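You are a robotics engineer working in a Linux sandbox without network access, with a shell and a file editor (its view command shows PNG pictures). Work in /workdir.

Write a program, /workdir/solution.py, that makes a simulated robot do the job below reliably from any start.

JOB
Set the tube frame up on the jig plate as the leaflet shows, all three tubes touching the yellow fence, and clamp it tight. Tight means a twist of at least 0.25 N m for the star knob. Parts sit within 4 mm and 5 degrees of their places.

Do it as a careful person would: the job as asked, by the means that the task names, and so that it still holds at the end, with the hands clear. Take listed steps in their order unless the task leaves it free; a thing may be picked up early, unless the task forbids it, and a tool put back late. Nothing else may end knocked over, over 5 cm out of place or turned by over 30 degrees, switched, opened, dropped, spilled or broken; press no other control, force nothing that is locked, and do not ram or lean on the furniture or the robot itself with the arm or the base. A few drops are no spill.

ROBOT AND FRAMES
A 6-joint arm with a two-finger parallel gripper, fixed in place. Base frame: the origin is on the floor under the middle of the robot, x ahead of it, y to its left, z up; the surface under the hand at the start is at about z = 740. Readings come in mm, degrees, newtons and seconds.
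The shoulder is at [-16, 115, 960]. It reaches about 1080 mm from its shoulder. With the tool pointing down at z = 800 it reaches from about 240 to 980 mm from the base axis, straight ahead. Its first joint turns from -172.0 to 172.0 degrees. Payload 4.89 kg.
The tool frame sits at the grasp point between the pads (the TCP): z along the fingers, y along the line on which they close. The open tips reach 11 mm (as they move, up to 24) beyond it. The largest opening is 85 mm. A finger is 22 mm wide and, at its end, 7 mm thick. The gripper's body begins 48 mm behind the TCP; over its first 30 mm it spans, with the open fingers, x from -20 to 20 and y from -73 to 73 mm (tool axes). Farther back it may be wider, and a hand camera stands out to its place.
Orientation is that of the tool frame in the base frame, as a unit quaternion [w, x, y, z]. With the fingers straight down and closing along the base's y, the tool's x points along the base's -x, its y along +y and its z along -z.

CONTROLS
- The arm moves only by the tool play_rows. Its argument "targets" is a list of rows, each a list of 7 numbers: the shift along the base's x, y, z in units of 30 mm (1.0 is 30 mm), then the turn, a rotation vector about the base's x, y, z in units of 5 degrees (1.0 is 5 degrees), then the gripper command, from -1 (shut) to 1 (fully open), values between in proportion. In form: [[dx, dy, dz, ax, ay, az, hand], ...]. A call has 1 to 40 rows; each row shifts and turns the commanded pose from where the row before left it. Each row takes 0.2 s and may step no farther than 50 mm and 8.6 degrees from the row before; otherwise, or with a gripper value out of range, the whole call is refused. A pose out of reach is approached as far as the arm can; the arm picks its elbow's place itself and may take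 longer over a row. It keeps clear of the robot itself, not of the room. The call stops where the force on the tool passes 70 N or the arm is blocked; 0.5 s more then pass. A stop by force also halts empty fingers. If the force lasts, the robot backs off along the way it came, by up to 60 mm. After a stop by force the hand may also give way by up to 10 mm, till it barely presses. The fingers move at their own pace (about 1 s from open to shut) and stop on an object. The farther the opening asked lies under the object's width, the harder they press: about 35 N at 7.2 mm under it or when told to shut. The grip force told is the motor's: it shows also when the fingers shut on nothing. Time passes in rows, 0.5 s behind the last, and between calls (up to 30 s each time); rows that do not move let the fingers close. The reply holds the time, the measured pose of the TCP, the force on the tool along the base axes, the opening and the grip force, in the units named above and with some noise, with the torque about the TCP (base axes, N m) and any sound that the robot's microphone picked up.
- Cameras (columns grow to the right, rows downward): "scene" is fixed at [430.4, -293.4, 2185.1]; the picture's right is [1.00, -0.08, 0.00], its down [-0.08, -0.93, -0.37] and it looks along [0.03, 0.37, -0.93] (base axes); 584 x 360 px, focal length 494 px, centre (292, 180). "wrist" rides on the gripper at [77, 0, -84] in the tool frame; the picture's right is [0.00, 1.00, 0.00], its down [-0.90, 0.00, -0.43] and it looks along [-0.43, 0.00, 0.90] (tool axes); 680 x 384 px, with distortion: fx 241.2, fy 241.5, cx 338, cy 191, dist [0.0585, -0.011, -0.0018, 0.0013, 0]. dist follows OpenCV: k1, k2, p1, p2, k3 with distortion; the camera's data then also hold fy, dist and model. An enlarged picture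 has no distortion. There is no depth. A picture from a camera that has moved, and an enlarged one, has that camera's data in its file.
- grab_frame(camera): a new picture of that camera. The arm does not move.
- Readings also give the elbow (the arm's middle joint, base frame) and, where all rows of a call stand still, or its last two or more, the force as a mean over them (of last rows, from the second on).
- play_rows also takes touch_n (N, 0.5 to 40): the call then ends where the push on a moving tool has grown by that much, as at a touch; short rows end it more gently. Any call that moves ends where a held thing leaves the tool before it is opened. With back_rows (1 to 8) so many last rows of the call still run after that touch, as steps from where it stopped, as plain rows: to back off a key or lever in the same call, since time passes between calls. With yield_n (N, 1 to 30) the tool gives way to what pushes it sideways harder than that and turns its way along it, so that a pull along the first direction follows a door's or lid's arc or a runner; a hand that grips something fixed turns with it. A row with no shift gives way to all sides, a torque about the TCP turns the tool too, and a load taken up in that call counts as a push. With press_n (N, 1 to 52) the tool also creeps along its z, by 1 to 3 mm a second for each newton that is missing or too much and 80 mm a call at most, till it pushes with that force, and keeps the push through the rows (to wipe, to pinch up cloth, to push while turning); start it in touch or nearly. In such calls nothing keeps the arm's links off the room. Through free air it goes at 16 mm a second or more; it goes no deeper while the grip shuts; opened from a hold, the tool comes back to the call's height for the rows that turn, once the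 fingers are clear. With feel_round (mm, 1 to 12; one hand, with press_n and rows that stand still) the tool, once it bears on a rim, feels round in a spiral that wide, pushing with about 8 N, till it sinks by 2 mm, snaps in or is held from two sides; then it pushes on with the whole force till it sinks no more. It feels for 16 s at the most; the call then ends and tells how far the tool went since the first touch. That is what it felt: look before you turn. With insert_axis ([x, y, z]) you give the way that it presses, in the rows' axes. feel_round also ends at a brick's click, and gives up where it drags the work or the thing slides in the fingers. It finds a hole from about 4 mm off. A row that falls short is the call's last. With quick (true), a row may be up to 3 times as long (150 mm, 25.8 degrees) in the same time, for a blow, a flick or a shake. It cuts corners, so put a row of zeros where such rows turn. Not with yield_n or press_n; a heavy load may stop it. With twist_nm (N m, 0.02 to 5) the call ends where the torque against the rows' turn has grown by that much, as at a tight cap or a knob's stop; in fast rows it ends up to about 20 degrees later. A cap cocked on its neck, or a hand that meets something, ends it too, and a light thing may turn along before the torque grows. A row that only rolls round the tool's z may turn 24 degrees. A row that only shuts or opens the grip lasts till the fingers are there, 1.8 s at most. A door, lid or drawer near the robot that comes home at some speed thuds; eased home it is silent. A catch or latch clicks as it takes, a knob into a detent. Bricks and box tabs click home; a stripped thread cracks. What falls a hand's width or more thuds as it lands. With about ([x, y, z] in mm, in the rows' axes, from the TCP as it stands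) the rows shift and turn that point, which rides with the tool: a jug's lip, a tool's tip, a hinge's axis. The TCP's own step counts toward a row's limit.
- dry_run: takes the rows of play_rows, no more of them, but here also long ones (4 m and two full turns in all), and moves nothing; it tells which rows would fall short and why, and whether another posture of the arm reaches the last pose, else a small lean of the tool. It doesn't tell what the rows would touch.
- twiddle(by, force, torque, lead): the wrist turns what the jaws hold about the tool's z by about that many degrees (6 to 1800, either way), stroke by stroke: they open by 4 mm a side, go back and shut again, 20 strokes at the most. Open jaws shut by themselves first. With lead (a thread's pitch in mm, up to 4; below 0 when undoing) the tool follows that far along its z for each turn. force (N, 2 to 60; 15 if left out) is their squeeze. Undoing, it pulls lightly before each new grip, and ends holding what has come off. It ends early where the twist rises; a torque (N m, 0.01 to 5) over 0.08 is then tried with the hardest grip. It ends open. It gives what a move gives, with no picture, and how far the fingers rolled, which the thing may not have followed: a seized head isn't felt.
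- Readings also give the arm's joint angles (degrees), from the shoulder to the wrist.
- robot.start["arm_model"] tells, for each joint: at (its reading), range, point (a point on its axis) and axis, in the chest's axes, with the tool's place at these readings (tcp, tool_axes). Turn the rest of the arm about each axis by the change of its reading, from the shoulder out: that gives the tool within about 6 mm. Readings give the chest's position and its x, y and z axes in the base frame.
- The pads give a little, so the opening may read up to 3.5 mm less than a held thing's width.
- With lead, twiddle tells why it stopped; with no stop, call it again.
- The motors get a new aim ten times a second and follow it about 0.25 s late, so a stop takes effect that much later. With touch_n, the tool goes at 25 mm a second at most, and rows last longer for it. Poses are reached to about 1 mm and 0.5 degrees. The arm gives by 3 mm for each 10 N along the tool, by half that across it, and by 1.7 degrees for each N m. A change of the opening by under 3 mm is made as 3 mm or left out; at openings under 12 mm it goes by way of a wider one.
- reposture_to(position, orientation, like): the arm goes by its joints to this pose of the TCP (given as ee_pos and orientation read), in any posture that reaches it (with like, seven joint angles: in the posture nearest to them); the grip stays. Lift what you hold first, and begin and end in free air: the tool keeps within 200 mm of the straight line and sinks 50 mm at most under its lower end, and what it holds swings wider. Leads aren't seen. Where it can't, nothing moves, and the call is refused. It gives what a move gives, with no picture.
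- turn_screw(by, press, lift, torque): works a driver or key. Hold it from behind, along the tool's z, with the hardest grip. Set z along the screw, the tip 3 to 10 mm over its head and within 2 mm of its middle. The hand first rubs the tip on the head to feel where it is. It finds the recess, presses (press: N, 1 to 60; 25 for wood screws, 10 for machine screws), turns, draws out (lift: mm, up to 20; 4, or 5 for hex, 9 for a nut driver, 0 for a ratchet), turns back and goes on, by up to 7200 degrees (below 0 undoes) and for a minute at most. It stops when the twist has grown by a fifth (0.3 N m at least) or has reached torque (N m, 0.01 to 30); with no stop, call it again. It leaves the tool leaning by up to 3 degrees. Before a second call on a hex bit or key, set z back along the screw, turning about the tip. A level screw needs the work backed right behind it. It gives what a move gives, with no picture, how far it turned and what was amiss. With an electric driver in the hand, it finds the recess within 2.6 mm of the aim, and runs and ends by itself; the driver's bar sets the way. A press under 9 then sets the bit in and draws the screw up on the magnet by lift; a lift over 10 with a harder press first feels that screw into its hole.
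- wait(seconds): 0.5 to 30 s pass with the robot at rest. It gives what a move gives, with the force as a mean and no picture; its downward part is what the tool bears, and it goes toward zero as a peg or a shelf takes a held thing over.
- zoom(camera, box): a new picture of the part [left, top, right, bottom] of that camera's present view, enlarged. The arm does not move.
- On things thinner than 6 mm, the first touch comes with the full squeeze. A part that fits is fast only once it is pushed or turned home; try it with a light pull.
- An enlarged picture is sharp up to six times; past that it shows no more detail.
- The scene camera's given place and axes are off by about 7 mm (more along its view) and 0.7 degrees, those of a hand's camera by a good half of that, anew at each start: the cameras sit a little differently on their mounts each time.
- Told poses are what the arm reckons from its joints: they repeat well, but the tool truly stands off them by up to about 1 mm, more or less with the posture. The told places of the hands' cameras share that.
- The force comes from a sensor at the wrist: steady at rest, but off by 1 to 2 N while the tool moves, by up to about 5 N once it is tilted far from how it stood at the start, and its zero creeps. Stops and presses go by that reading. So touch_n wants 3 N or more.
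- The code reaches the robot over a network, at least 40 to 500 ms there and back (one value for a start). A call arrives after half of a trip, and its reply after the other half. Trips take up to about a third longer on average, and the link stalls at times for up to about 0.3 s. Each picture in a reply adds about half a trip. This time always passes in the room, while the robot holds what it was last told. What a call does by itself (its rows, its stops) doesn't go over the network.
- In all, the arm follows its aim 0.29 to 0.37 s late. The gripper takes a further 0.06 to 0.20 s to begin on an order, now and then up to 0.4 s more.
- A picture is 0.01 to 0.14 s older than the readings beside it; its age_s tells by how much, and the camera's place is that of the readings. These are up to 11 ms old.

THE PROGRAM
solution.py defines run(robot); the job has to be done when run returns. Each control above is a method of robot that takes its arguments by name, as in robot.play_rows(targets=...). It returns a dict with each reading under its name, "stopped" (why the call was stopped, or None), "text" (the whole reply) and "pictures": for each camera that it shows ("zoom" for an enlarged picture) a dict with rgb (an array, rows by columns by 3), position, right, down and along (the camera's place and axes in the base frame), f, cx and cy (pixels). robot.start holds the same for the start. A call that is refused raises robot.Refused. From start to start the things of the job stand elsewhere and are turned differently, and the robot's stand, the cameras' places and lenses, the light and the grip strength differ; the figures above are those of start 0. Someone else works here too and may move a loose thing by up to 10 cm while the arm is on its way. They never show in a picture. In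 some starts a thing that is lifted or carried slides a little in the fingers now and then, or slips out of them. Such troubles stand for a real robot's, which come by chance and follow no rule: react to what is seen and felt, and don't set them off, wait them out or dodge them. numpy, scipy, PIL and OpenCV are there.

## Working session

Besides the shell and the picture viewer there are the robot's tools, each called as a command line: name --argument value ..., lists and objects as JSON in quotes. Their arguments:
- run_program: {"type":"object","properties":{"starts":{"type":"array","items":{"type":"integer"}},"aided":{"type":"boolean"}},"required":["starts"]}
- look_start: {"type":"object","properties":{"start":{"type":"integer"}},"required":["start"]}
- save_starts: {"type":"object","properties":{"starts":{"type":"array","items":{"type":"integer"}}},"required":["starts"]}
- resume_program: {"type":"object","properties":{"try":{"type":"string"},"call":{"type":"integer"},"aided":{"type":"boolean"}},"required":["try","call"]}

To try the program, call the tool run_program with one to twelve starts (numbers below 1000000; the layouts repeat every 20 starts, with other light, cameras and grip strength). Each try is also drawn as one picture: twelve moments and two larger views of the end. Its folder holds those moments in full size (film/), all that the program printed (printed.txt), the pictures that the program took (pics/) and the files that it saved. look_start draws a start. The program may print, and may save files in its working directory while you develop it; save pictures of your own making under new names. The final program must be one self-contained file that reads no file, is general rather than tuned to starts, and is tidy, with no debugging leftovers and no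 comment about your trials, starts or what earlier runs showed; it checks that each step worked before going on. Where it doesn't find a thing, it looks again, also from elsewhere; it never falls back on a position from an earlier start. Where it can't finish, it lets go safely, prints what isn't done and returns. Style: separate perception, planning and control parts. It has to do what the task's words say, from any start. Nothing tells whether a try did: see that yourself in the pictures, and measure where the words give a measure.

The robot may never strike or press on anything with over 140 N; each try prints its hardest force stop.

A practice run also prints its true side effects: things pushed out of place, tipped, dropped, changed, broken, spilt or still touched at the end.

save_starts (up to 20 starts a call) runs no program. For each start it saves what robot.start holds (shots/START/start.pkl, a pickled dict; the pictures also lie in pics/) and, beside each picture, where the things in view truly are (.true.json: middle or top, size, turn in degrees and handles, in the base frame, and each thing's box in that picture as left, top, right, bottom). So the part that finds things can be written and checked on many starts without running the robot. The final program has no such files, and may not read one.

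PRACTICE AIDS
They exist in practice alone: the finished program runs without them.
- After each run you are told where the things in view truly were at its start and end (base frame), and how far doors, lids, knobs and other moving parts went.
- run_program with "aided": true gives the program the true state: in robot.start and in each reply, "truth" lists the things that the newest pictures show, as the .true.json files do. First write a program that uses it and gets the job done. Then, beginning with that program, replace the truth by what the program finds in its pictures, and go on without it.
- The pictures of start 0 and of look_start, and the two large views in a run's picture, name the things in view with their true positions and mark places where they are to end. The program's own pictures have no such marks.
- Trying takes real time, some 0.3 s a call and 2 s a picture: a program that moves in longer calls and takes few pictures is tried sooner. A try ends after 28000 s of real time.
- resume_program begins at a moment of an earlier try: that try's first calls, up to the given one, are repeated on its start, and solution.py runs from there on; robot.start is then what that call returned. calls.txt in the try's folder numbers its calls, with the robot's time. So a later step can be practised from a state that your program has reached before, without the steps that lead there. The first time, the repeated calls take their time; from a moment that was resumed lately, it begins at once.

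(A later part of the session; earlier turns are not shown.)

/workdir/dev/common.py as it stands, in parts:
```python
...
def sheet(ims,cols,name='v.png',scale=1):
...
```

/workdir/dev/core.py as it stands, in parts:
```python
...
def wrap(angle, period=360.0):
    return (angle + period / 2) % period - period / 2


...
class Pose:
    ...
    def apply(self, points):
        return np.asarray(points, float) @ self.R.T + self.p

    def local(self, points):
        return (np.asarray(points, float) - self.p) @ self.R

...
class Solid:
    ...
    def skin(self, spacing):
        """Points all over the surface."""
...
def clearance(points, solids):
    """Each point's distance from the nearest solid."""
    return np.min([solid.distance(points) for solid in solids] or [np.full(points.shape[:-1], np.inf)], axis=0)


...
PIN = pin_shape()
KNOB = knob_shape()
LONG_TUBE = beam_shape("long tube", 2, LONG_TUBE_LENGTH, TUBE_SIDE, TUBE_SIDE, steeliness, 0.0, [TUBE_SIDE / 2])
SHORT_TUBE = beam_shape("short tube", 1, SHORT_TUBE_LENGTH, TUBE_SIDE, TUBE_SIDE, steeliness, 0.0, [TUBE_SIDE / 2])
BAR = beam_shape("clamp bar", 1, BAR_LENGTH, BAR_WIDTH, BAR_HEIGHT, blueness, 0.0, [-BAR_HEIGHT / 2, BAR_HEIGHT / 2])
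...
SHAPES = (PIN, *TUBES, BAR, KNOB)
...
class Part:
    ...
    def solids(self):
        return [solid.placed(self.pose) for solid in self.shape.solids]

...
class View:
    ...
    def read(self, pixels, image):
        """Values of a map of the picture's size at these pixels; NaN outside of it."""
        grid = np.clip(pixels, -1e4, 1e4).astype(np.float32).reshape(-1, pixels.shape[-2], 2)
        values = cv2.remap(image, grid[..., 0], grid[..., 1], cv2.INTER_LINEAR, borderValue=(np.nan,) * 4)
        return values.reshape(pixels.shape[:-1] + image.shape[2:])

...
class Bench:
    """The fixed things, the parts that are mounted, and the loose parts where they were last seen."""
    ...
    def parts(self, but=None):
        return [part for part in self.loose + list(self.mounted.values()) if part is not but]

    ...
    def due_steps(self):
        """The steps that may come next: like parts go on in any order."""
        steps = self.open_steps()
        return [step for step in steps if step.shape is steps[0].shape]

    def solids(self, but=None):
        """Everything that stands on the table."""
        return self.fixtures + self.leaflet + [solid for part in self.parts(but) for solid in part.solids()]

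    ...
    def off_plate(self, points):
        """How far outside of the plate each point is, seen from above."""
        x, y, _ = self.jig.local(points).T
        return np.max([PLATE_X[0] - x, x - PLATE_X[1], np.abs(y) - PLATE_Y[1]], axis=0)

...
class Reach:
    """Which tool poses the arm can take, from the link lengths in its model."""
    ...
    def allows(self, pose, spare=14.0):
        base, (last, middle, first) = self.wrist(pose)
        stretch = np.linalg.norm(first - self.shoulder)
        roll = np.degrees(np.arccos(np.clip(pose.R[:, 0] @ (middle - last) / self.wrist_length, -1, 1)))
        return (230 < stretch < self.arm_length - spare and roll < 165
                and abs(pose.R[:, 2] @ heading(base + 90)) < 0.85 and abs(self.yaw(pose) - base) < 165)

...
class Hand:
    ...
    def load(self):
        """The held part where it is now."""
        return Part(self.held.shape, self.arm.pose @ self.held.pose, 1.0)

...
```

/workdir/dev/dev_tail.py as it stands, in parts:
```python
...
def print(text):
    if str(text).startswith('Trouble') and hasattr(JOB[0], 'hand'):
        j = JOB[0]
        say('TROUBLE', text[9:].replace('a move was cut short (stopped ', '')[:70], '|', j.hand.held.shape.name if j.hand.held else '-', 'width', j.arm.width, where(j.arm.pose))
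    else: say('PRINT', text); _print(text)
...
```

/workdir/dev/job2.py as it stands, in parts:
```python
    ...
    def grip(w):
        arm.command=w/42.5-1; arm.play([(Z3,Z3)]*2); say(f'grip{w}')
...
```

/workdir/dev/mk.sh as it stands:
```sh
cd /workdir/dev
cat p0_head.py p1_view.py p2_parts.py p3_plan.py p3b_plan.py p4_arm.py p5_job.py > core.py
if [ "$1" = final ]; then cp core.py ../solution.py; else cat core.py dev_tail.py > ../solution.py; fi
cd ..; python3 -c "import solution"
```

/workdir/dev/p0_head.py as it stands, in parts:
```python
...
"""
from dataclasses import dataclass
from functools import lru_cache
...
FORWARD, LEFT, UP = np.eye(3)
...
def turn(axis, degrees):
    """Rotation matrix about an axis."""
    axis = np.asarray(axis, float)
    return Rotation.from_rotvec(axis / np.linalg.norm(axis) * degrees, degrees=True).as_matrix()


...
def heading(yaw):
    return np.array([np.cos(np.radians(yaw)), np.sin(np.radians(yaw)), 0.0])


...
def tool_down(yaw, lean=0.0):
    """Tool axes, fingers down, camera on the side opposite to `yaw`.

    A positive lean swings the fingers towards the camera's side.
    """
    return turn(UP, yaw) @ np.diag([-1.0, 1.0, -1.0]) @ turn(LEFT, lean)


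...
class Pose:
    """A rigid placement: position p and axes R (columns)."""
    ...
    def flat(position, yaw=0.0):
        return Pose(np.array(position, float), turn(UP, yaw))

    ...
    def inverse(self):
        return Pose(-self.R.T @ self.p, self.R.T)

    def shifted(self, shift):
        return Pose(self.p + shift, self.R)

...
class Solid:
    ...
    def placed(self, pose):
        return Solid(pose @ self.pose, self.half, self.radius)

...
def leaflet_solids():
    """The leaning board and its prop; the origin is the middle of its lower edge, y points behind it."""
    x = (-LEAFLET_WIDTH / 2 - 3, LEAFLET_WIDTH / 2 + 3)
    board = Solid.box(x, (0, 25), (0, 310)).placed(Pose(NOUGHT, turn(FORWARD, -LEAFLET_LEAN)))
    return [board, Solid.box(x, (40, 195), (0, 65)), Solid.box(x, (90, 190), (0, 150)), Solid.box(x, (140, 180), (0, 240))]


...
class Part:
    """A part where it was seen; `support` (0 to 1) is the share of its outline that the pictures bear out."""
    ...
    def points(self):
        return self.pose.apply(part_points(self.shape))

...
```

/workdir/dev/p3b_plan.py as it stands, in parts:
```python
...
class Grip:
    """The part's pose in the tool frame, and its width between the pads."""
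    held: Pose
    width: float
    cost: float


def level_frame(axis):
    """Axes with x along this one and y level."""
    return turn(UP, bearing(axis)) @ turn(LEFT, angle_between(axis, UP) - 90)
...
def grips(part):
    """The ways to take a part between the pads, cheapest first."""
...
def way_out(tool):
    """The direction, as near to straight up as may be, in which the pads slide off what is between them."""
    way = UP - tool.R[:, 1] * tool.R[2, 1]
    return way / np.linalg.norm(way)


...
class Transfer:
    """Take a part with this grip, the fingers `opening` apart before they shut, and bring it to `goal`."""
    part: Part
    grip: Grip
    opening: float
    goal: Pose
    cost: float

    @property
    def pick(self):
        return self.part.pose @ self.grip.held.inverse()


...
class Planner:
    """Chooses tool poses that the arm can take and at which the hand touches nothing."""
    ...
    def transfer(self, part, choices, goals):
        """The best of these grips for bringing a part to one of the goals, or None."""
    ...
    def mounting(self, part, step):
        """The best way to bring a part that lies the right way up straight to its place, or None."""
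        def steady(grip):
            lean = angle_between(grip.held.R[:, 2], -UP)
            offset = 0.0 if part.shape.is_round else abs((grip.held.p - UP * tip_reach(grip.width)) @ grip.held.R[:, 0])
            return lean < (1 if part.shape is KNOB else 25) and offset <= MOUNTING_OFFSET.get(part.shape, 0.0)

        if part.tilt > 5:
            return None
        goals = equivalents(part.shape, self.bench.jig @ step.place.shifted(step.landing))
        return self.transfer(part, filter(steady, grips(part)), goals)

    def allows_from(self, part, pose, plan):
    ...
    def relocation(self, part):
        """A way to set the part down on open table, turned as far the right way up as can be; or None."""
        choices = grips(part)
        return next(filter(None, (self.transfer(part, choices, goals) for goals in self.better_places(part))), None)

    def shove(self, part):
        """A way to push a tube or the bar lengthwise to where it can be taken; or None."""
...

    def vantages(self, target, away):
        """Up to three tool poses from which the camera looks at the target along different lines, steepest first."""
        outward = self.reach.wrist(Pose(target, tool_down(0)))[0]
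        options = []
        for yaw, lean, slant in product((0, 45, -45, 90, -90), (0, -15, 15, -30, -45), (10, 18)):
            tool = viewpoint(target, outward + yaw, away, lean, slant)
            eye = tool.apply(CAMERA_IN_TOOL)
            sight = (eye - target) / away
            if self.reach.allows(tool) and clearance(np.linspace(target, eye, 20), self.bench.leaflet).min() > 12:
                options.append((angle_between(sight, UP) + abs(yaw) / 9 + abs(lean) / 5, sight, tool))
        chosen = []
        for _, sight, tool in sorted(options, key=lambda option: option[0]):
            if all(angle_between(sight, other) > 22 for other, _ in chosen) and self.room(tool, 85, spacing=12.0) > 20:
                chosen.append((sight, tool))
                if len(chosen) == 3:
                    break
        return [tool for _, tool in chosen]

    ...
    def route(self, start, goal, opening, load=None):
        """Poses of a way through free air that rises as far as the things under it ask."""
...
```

View /workdir/runs/021_start47/film.png

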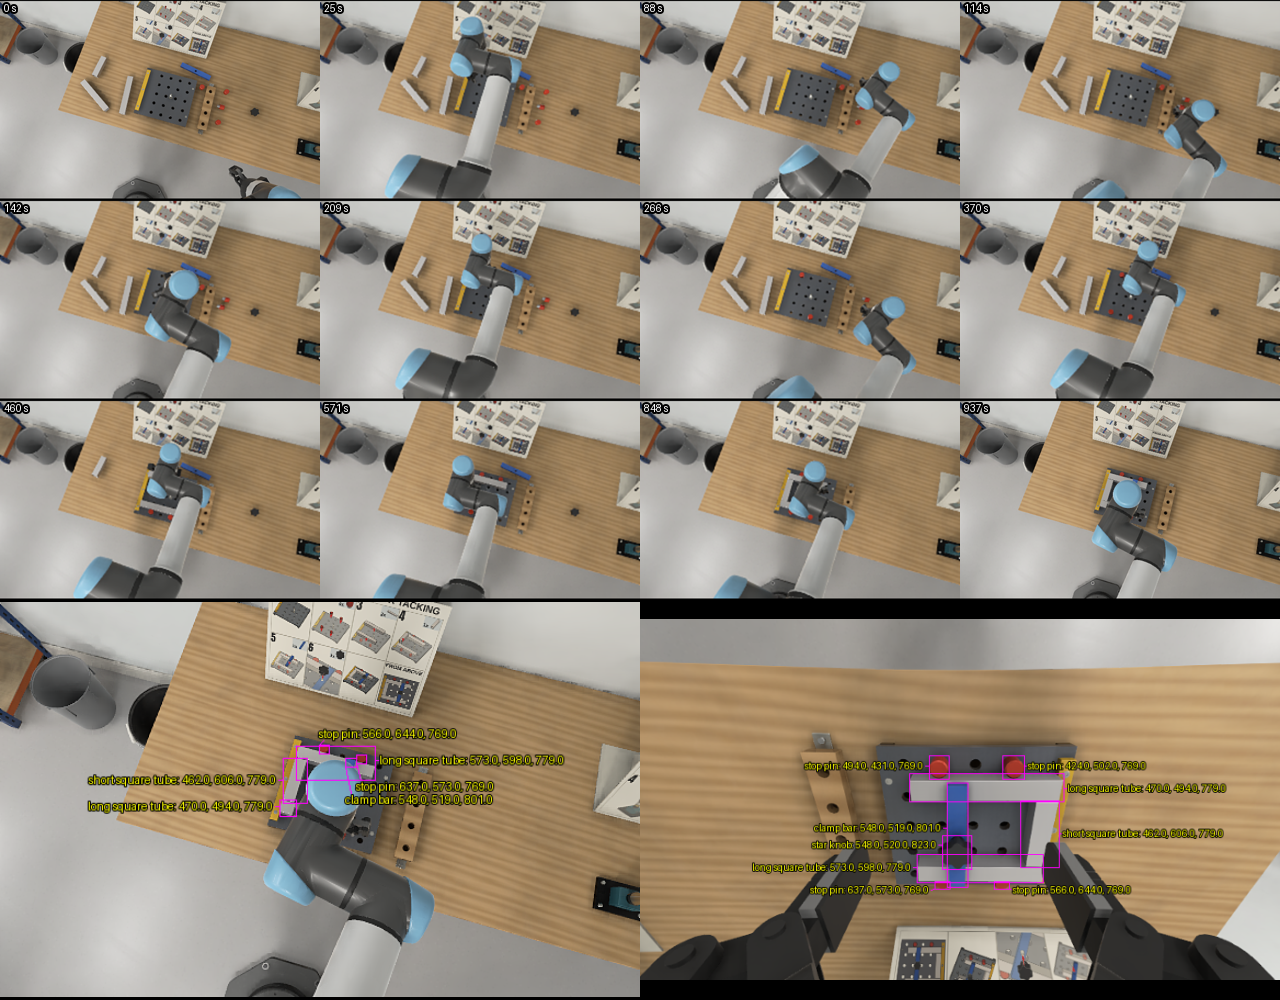

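```bash
cd /workdir/dev && cat t12.py | head -60; cat data.py | head -40; cat common.py | head -30; ls bench*.pkl | wc -l
```

```text
from data import *
import sys,time
for s in map(int,sys.argv[1:]):
    b=pickle.load(open(f'bench{s}.pkl','rb')); b.mounted={}
    for p in b.loose: p.shape=[x for x in SHAPES if x.name==p.shape.name][0]
    st=pickle.load(open(f'/workdir/shots/{s}/start.pkl','rb')); P=Planner(b,Reach(st)); out=[]; t0=time.time()
    for step in STEPS:
        c=[p for p in b.loose if p.shape is step.shape]
        if not c: out.append('none'); continue
        pl=[(P.mounting(p,step),p) for p in c]; ok=[x for x in pl if x[0]]
        def D(t):
            H=t.grip.held; lean=np.degrees(np.arcsin(t.pick.R[2,0]))
            return f"{t.cost:.1f}"+(f"L{lean:.0f}" if abs(lean)>1 else '')+(f"x{H.p[0]:.0f}" if abs(H.p[0])>3 else '')+(f"o{t.opening-t.grip.width:.0f}" if t.opening-t.grip.width<16 else '')
        if ok:
            t,p=min(ok,key=lambda x:x[0].cost); out.append(p.shape.name[:2]+D(t))
        else:
            p=c[0]; r=P.relocation(p); sv=None if r else P.shove(p)
            out.append(p.shape.name[:2]+(':RELOC'+D(r)+f't{Part(p.shape,r.goal).tilt:.0f}' if r else f':SHOVE{np.linalg.norm(sv.shift):.0f}' if sv else ':NONE'))
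            if r: p.pose=r.goal; out[-1]+='+' if P.mounting(p,step) else '-'
        if len(P.vantages(p.pose.p,170+p.shape.length/2))<3: out[-1]+='!V'
        b.loose.remove(p); b.mounted[step]=Part(p.shape,b.jig@step.place)
    print(s,f'{time.time()-t0:.0f}s',*out,flush=True)
from common import *
from core import *
import os
def rundir(s): return [d for d in sorted(glob.glob(f'/workdir/runs/00[678]_start{s}'))][-1]
def survey(s):
    d=rundir(s); fs=sorted(glob.glob(d+'/pics/*zoom.png'))
    cf=d+'/cal2.pkl'
    if not os.path.exists(cf):
        c=pickle.load(open(d+'/cal.pkl','rb')); jig=Pose.flat(c['p'],c['yaw']); S=[]
        for f in fs[:5]:
            v=View(load(f)); S.append((v,*sight_holes(v,snap_to_holes(v,jig))))
        jig,m,e=calibrate(S,jig); print(s,[len(x[1]) for x in S],jig.p.round(1),round(jig.yaw,2),m.round(2),round(e,2))
        pickle.dump(dict(p=jig.p,yaw=jig.yaw,mount=m),open(cf,'wb'))
    c=pickle.load(open(cf,'rb'))
    return Pose.flat(c['p'],c['yaw']),[View(load(f),c['mount']) for f in fs]
def ortho(v,jig,z,xr,yr,res):
    X,Y=np.meshgrid(np.arange(*xr,res),np.arange(yr[1],yr[0],-res))
    return v.sample(jig.apply(np.stack([X,Y,X*0+z],-1)))
def survey2(s):
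    d=glob.glob(f'/workdir/runs/01[23]_start{s}')[0]; fs=sorted(glob.glob(d+'/pics/*zoom.png'))
    c=pickle.load(open(d+'/cal2.pkl','rb'))
    return Pose.flat(c['p'],c['yaw']),[prep(View(load(f),c['mount'])) for f in fs]
NAMES={'stop pin':PIN,'long square tube':LONG_TUBE,'short square tube':SHORT_TUBE,'clamp bar':BAR,'star knob':KNOB}
def tool_of(v):
    c=np.array([[0,1,0],[-.9018,0,-.4322],[-.4322,0,.9018]]).T
    return v.told@Pose(CAMERA_IN_TOOL,c).inverse()
def prep(v,w=85):
    T=tool_of(v); v.screens=[s.placed(T) for s in finger_solids(w)+palm_solids()[:1]]; return v
import numpy as np, cv2, json, pickle, glob
from PIL import Image
from scipy.spatial.transform import Rotation as Rot
def load(f):
    d=json.load(open(f[:-4]+'.json')); d['rgb']=np.array(Image.open(f).convert('RGB')); return d
def sheet(ims,cols,name='v.png',scale=1):
    ims=[np.dstack([i]*3) if i.ndim==2 else i for i in ims]
    h=max(i.shape[0] for i in ims); w=max(i.shape[1] for i in ims)
    rows=(len(ims)+cols-1)//cols
    W=np.zeros((h*rows,w*cols,3),np.uint8)
    for k,i in enumerate(ims):
        W[h*(k//cols):h*(k//cols)+i.shape[0],w*(k%cols):w*(k%cols)+i.shape[1]]=np.clip(i,0,255)
    if scale!=1: W=cv2.resize(W,None,fx=scale,fy=scale,interpolation=cv2.INTER_AREA)
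    Image.fromarray(W).save(name)
def truth(s):
    th={}
    for c in ('scene','wrist'):
        for t in json.load(open(f'/workdir/shots/{s}/pics/000_{c}.true.json'))['things']:
            th[(t['name'],tuple(t['centre']))]=t
    return list(th.values())
19
```

```bash
cd /workdir/dev && export OMP_NUM_THREADS=1 OPENBLAS_NUM_THREADS=1 && ls bench*.pkl | tr '\n' ' ' && cat > lay.py <<'E'
from data import *
def bench(s):
    b=pickle.load(open(f'bench{s}.pkl','rb')); b.mounted={}
    for p in b.loose: p.shape=[x for x in SHAPES if x.name==p.shape.name][0]
    return b
LAY=[s for s in range(20) if os.path.exists(f'bench{s}.pkl')]
COL={PIN:(220,0,0),LONG_TUBE:(130,130,130),SHORT_TUBE:(0,160,160),BAR:(0,0,230),KNOB:(0,0,0)}
def draw(im,b,sc=1.0,fix=True,th=1):
    def px(p): q=b.jig.local(p); return np.stack([(q[...,0]+660)*sc,(420-q[...,1])*sc],-1).astype(np.int32)
    if fix:
        for s in b.fixtures: cv2.polylines(im,[cv2.convexHull(px(s.skin(20)))],True,(160,120,0),1)
    if b.leaflet: cv2.polylines(im,[px(b.leaflet[0].pose.apply([[-210,-12.5,-155],[210,-12.5,-155]]))],False,(0,160,0),1)
    cv2.polylines(im,[np.stack([(b.table[:,0,0]+660)*sc,(420-b.table[:,0,1])*sc],-1).astype(np.int32)],True,(230,200,170),1)
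    for p in b.parts():
        for s in p.solids(): cv2.polylines(im,[cv2.convexHull(px(s.skin(6)))],True,COL[p.shape],th)
    return px
if __name__=='__main__':
    im=np.full((720,1280,3),255,np.uint8)
    for s in LAY:
        b=bench(s); px=draw(im,b)
        R=Reach(pickle.load(open(f'/workdir/shots/{s}/start.pkl','rb')))
        sh=b.jig.local(R.shoulder)
        far=max(np.hypot(*(p.pose.p-R.shoulder)[:2]) for p in b.loose)
        print(s,'jig',b.jig.p[:2].round(),'shoulder',sh.round(),'far',round(far),'leaflet',(b.jig.local(b.leaflet[0].pose.apply([0,-12.5,-155]))[:2].round(),round(wrap(b.leaflet[0].pose.yaw-b.jig.yaw))) if b.leaflet else None)
    Image.fromarray(im).save('/workdir/v.png')
E
python3 lay.py
```

```text
bench0.pkl bench1.pkl bench10.pkl bench11.pkl bench12.pkl bench13.pkl bench14.pkl bench15.pkl bench16.pkl bench17.pkl bench18.pkl bench19.pkl bench2.pkl bench3.pkl bench4.pkl bench5.pkl bench7.pkl bench8.pkl bench9.pkl 0 jig [548. 237.] shoulder [-177. -512.  196.] far 851 leaflet (array([-28., 271.]), 1)
1 jig [619. 449.] shoulder [ -78. -712.  196.] far 848 leaflet (array([ 37., 256.]), -4)
2 jig [548. 237.] shoulder [-178. -513.  196.] far 860 leaflet (array([-115.,  233.]), 7)
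3 jig [442. 413.] shoulder [  23. -562.  197.] far 801 leaflet (array([ 88., 241.]), 7)
4 jig [619. 307.] shoulder [-177. -613.  197.] far 905 leaflet (array([-39., 259.]), 6)
5 jig [653. 413.] shoulder [-127. -712.  197.] far 923 leaflet (array([-88., 229.]), -5)
7 jig [548. 520.] shoulder [  22. -713.  196.] far 894 leaflet (array([-74., 270.]), -1)
8 jig [513. 344.] shoulder [ -77. -563.  196.] far 790 leaflet (array([-19., 247.]), -1)
9 jig [478. 449.] shoulder [  23. -613.  196.] far 844 leaflet (array([ 20., 262.]), -1)
10 jig [547. 449.] shoulder [ -27. -662.  197.] far 812 leaflet (array([-46., 239.]), 8)
11 jig [478. 378.] shoulder [ -28. -562.  196.] far 833 leaflet (array([-96., 194.]), 0)
12 jig [618. 308.] shoulder [-178. -613.  196.] far 863 leaflet (array([-131.,  237.]), 1)
13 jig [513. 343.] shoulder [ -77. -563.  196.] far 824 leaflet (array([-75., 264.]), 4)
14 jig [618. 449.] shoulder [ -76. -712.  196.] far 994 leaflet (array([-22., 223.]), 4)
15 jig [513. 412.] shoulder [ -27. -612.  196.] far 910 leaflet (array([-114.,  178.]), -6)
16 jig [654. 414.] shoulder [-127. -713.  196.] far 961 leaflet (array([-51., 261.]), -5)
17 jig [513. 343.] shoulder [ -78. -563.  196.] far 827 leaflet (array([ 11., 252.]), -3)
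18 jig [548. 237.] shoulder [-177. -513.  196.] far 802 leaflet (array([-29., 210.]), -16)
19 jig [548. 309.] shoulder [-127. -564.  196.] far 856 leaflet (array([ 33., 174.]), -9)
```

View /workdir/v.png

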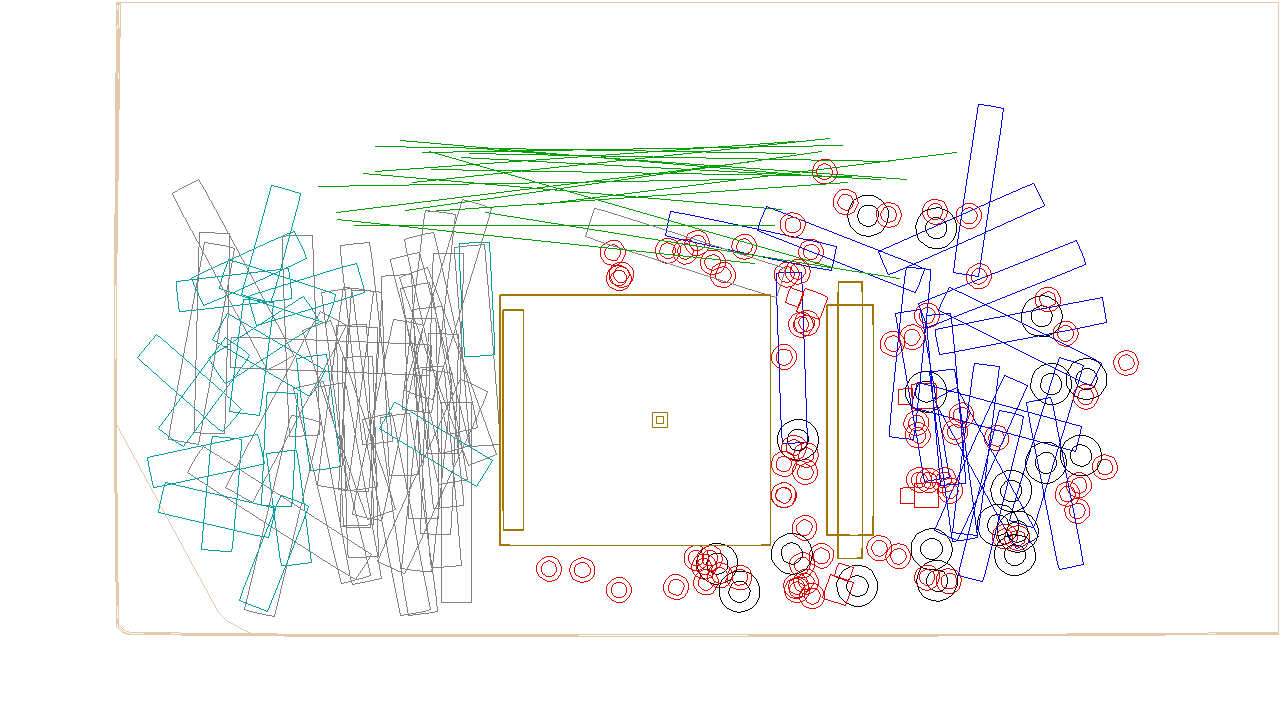

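```bash
cd /workdir/dev && export OMP_NUM_THREADS=1 OPENBLAS_NUM_THREADS=1 && cat > gaps.py <<'E'
from lay import *
for s in LAY:
    b=bench(s); out=[]
    for p in b.loose:
        pts=p.pose.apply(np.concatenate([x.skin(2) for x in p.shape.solids]))
        g=clearance(pts,b.fixtures).min(); gl=clearance(pts,b.leaflet).min(); go=clearance(pts,[x for q in b.parts(p) for x in q.solids()]).min()
        e=min(map(b.from_edge,pts[::30]))
        if min(g,gl,go)<12 or e<15: out.append(f"{p.shape.name[:2]}:"+','.join(f'{n}{v:.0f}' for n,v in (('fix',g),('leaf',gl),('part',go),('edge',e-3)) if v<12))
    print(s,*out)
E
python3 gaps.py
```

```text
0 sh:fix5
1 st:fix7 cl:fix7
2 st:fix11
3 st:fix-2
4
5
7
8 st:fix8 st:fix2
9 st:fix8 st:fix1 lo:fix-0
10 st:fix11 st:fix8
11 st:fix9 st:fix9
12 st:fix8 lo:fix3 cl:fix10 st:fix1 st:fix6
13 sh:fix8 st:fix1 lo:fix0 st:fix3
14 st:fix9 st:fix8
15
16 st:fix1
17 st:fix4
18 st:fix1 st:fix10
19 st:fix2 st:fix2
```

```bash
cd /workdir/dev && export OMP_NUM_THREADS=1 OPENBLAS_NUM_THREADS=1 && cat > sim.py <<'E'
"""sim.py mode first last : geometric run of the planner on random layouts (mode 0 plain, 1 one round part tumbled, 2 one beam tumbled)"""
from lay import *
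import sys,time
ST=pickle.load(open('/workdir/shots/0/start.pkl','rb')); REACH=Reach(ST)
TABLE=np.array([[[-543,-214]],[[620,-214]],[[620,418]],[[-543,418]]],np.float32)
def layout(seed,mode):
    r=np.random.default_rng(seed*10+mode)
    sh=np.array([r.uniform(-180,25),r.uniform(-715,-510),196.]); R=turn(UP,-45)
    b=Bench(Pose(REACH.shoulder-R@sh,R)); b.table=TABLE
    while True:
        lf=[s.placed(b.jig@Pose.flat([r.uniform(-130,90),r.uniform(175,275),-24],r.normal()*7)) for s in leaflet_solids()]
        if clearance(lf[0].skin(10),b.fixtures).min()>12: break
    b.leaflet=lf
    kinds=[(LONG_TUBE,-230,0,90),(LONG_TUBE,-290,0,90),(SHORT_TUBE,-380,20,None),(BAR,270,0,None),(KNOB,270,-40,None)]+[(PIN,190,y,None) for y in (-90,-30,30,90)]
    odd={0:-1,1:r.choice([4,4,5,6,7,8]),2:r.choice([0,2,3,3])}[mode]
    order=[k for k in range(9) if k!=odd]+[odd]*(mode>0)
    for k in order:
        shape,x,y,yaw=kinds[k]
        for _ in range(3000):
            rest=0
            if shape is PIN and r.random()<0.06: rest=1
            rad=(110 if shape is LONG_TUBE else 150 if shape is SHORT_TUBE else 270)*np.sqrt(r.random()); a=r.uniform(0,360)
            c=np.array([x,y,0])+rad*heading(a)
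            if k==odd:
                rest=r.integers(1,len(shape.rests)) if shape is not PIN and len(shape.rests)>1 else int(shape is PIN)
                if shape.is_round: c=np.array([r.uniform(-250,470),r.uniform(-200,300),0])
            axes,h=shape.rests[rest]; c[2]=h-24
            p=Part(shape,b.jig@Pose(c,turn(UP,r.uniform(0,360) if yaw is None or r.random()<.3 else yaw+r.normal()*12)@axes),1.)
            pts=p.points(); g=1 if k==odd else 12
            if (clearance(pts,b.fixtures).min()>0.5 and clearance(pts,b.leaflet).min()>g and b.off_plate(p.pose.p)>0 and
                clearance(pts,[s for q in b.loose for s in q.solids()]).min()>g and min(map(b.from_edge,pts[::10]))>(0 if k==odd else 15)
                and np.hypot(*(p.pose.p-REACH.shoulder)[:2])<(1000 if shape.is_round else 930)
                and not (b.leaflet[0].pose.local(p.pose.p)[1]>0 and abs(b.leaflet[0].pose.local(p.pose.p)[0])<260)): break
        else: return layout(seed+100000,mode)
        b.loose.append(p)
    return b
def tell(b,p): l=b.jig.inverse()@p.pose; return f"{p.shape.name}{l.p[:2].round().astype(int).tolist()}t{p.tilt:.0f}"
def check_route(P,a,g,opening,load):
    way=P.route(a,g,opening,load)
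    bad=[w for w in way if not P.reach.allows(w,spare=0.)]
    room=min(P.room(w,opening,load=load,spacing=8.) for w in way)
    return ('!reach' if bad else '')+(f'!room{room:.0f}' if room<0.5 else '')
def simulate(b):
    P=Planner(b,REACH); out=[]; here=Pose(b.jig.apply([0,-120,230]),tool_down(45))
    for n in range(26):
        steps=b.due_steps()
        if not steps: return True,out
        choice=P.choose(steps)
        if not choice: out.append('NONE:'+' '.join(tell(b,p) for p in b.loose if p.shape is steps[0].shape)); return False,out
        p,step=choice; plan=P.next_move(p,step); note=''
        v=P.vantages(p.pose.p,170+p.shape.length/2)
        if len(v)<2: note+=f'!V{len(v)}'
        if v: note+=check_route(P,here,v[0],85,None); here=v[0]
        if isinstance(plan,Shove):
            out.append('shove:'+tell(b,p)+note); p.pose=p.pose.shifted(plan.shift*(1-6/np.linalg.norm(plan.shift))); here=plan.start.shifted(UP*45+plan.shift); continue
        note+=check_route(P,here,plan.pick.shifted(way_out(plan.pick)*40),plan.opening,None)
        b.loose.remove(p); tool=plan.goal@plan.grip.held.inverse(); here=tool.shifted(UP*((plan.step.rim+24) if plan.step else 25))
        note+=check_route(P,plan.pick.shifted(UP*40),here,plan.grip.width,Part(p.shape,plan.grip.held))
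        if plan.step:
            b.mounted[plan.step]=Part(p.shape,b.jig@plan.step.place)
            if note: out.append(tell(b,p)+note)
        else:
            q=Part(p.shape,plan.goal,1.)
            if p.shape is BAR and 20<q.tilt<70: q.pose=Pose.flat(np.append(q.pose.p[:2],b.table_z+7),q.pose.yaw)
            out.append(f'move:{tell(b,p)}>t{q.tilt:.0f}'+note); b.loose.append(q)
    out.append('LOOP'); return False,out
def picture(benches,cols=2,sc=.5):
    ims=[]
    for name,b in benches:
        im=np.full((int(660*sc),int(1200*sc),3),255,np.uint8); draw(im,b,sc); cv2.putText(im,str(name),(5,20),0,.6,(0,0,0),1); ims.append(im)
    sheet(ims,cols,'/workdir/v.png')
if __name__=='__main__':
    mode,a,z=map(int,sys.argv[1:4]); good=0
    for seed in range(a,z):
        b=layout(seed,mode); t=time.time(); ok,out=simulate(b); good+=ok
        print(mode,seed,'ok' if ok else 'FAIL',f'{time.time()-t:.0f}s',*out[:7],*out[7:][-1:],flush=True)
        if not ok: pickle.dump(b,open(f'/tmp/fail_{mode}_{seed}.pkl','wb'))
E
python3 - <<'E'
def sub(f, a, b):
    s=open(f).read(); assert s.count(a)==1, (f,a,s.count(a)); open(f,'w').write(s.replace(a,b))
f='p3b_plan.py'
sub(f,'''    """Take a part with this grip, the fingers `opening` apart before they shut, and bring it to `goal`."""
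''','''    """Take a part with this grip, the fingers `opening` apart before they shut, and bring it to `goal`.

    The goal is the place of `step` or, without a step, on the open table.
    """
''')
sub(f,'''    cost: float

    @property
    def pick''','''    cost: float
    step: Step = None

    @property
    def pick''')
sub(f,'''        return self.transfer(part, filter(steady, grips(part)), goals)
''','''        plan = self.transfer(part, filter(steady, grips(part)), goals)
        return plan and replace(plan, step=step)
''')
sub(f,'''    def vantages(self''','''    def next_move(self, part, step=None):
        """Mount the part if that can be done, else move it to where and how it is easier to take; or None."""
        return (step and self.mounting(part, step)) or self.relocation(part) or self.shove(part)

    def choose(self, steps):
        """The loose part to handle next on the way to one of these steps, and that step; or None."""
        parts = [part for part in self.bench.loose if part.shape is steps[0].shape]
        plans = list(filter(None, (self.mounting(part, step) for part in parts for step in steps)))
        if plans:
            best = min(plans, key=lambda plan: plan.cost)
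            return best.part, best.step
        return next(((part, steps[0]) for part in parts if self.next_move(part)), None)

    def vantages(self''')
sub('p0_head.py','from dataclasses import dataclass','from dataclasses import dataclass, replace')
E
sh mk.sh; (timeout 560 python3 sim.py 0 0 40 > s0a.txt 2>&1 &) ; timeout 560 python3 sim.py 1 0 30 > s1a.txt 2>&1; sleep 5; wc -l s0a.txt s1a.txt; cut -c1-200 s0a.txt | grep -vE '^0 [0-9]+ ok [0-9]+s$'; cut -c1-200 s1a.txt | grep -E 'FAIL|!|Error'
```

```text
  40 s0a.txt
  30 s1a.txt
  70 total
0 0 ok 8s move:stop pin[282, 157]t90>t0
0 3 ok 6s move:star knob[391, 199]t0>t0
0 5 ok 11s move:stop pin[369, 93]t90>t0
0 8 ok 10s move:stop pin[32, 166]t90>t90 move:stop pin[290, 20]t90>t0
0 10 ok 7s move:star knob[214, 219]t0>t0
0 11 ok 8s move:stop pin[309, 174]t90>t0
0 12 FAIL 3s NONE:stop pin[336, 234]t90
0 13 FAIL 20s move:stop pin[253, 201]t90>t90 move:stop pin[320, 20]t90>t90 move:stop pin[320, -10]t90>t90 move:stop pin[320, -40]t90>t90 move:stop pin[350, -40]t90>t90 move:stop pin[350, -70]t90>t90 m
0 14 ok 9s move:stop pin[270, 3]t90>t0
0 21 ok 11s move:stop pin[326, 218]t90>t90 move:stop pin[350, 140]t90>t0
0 23 ok 7s move:star knob[235, -103]t0>t0
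0 24 ok 6s move:clamp bar[239, 79]t0>t0
0 26 ok 7s move:stop pin[149, -139]t90>t0
0 28 ok 10s move:stop pin[335, -33]t90>t0
0 34 ok 9s move:stop pin[16, 141]t90>t90 move:stop pin[-220, 140]t90>t0
0 38 ok 7s move:star knob[507, -27]t0>t0
1 2 FAIL 23s move:stop pin[353, 141]t90>t90 move:stop pin[380, 140]t90>t90 move:stop pin[410, 140]t90>t90 move:stop pin[410, 110]t90>t90 move:stop pin[440, 110]t90>t90 move:stop pin[440, 80]t90>t90 mo
1 3 FAIL 25s move:star knob[431, 93]t180>t90 move:star knob[440, 50]t90>t90 move:star knob[440, 20]t90>t90 move:star knob[440, 20]t90>t90 move:star knob[440, 20]t90>t90 move:star knob[440, 20]t90>t90 
1 4 FAIL 28s move:star knob[456, 173]t90>t90 move:star knob[440, 110]t90>t90 move:star knob[440, 80]t90>t90 move:star knob[440, 80]t90>t90 move:star knob[440, 80]t90>t90 move:star knob[440, 80]t90>t90
1 10 FAIL 4s move:stop pin[405, -117]t90>t0 NONE:stop pin[416, 226]t90
1 13 FAIL 32s move:star knob[441, 13]t180>t90 move:star knob[410, 20]t90>t90 move:star knob[380, 20]t90>t90 move:star knob[380, 20]t90>t90 move:star knob[380, 20]t90>t90 move:star knob[380, 20]t90>t90
1 15 FAIL 3s NONE:stop pin[-213, 143]t90
1 20 FAIL 25s move:stop pin[-197, 154]t90>t90 move:stop pin[-340, 140]t90>t90 move:stop pin[-340, 140]t90>t90 move:stop pin[-340, 140]t90>t90 move:stop pin[-340, 140]t90>t90 move:stop pin[-340, 140]t9
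1 23 FAIL 43s move:star knob[-176, 126]t90>t90 move:star knob[-220, 110]t90>t90 move:star knob[-220, 110]t90>t90 move:star knob[-220, 110]t90>t90 move:star knob[-220, 110]t90>t90 move:star knob[-220, 
1 29 FAIL 21s move:stop pin[309, 89]t90>t90 move:stop pin[350, 50]t90>t90 move:stop pin[350, 50]t90>t90 move:stop pin[350, 50]t90>t90 move:stop pin[350, 50]t90>t90 move:stop pin[350, 50]t90>t90 move:s
```

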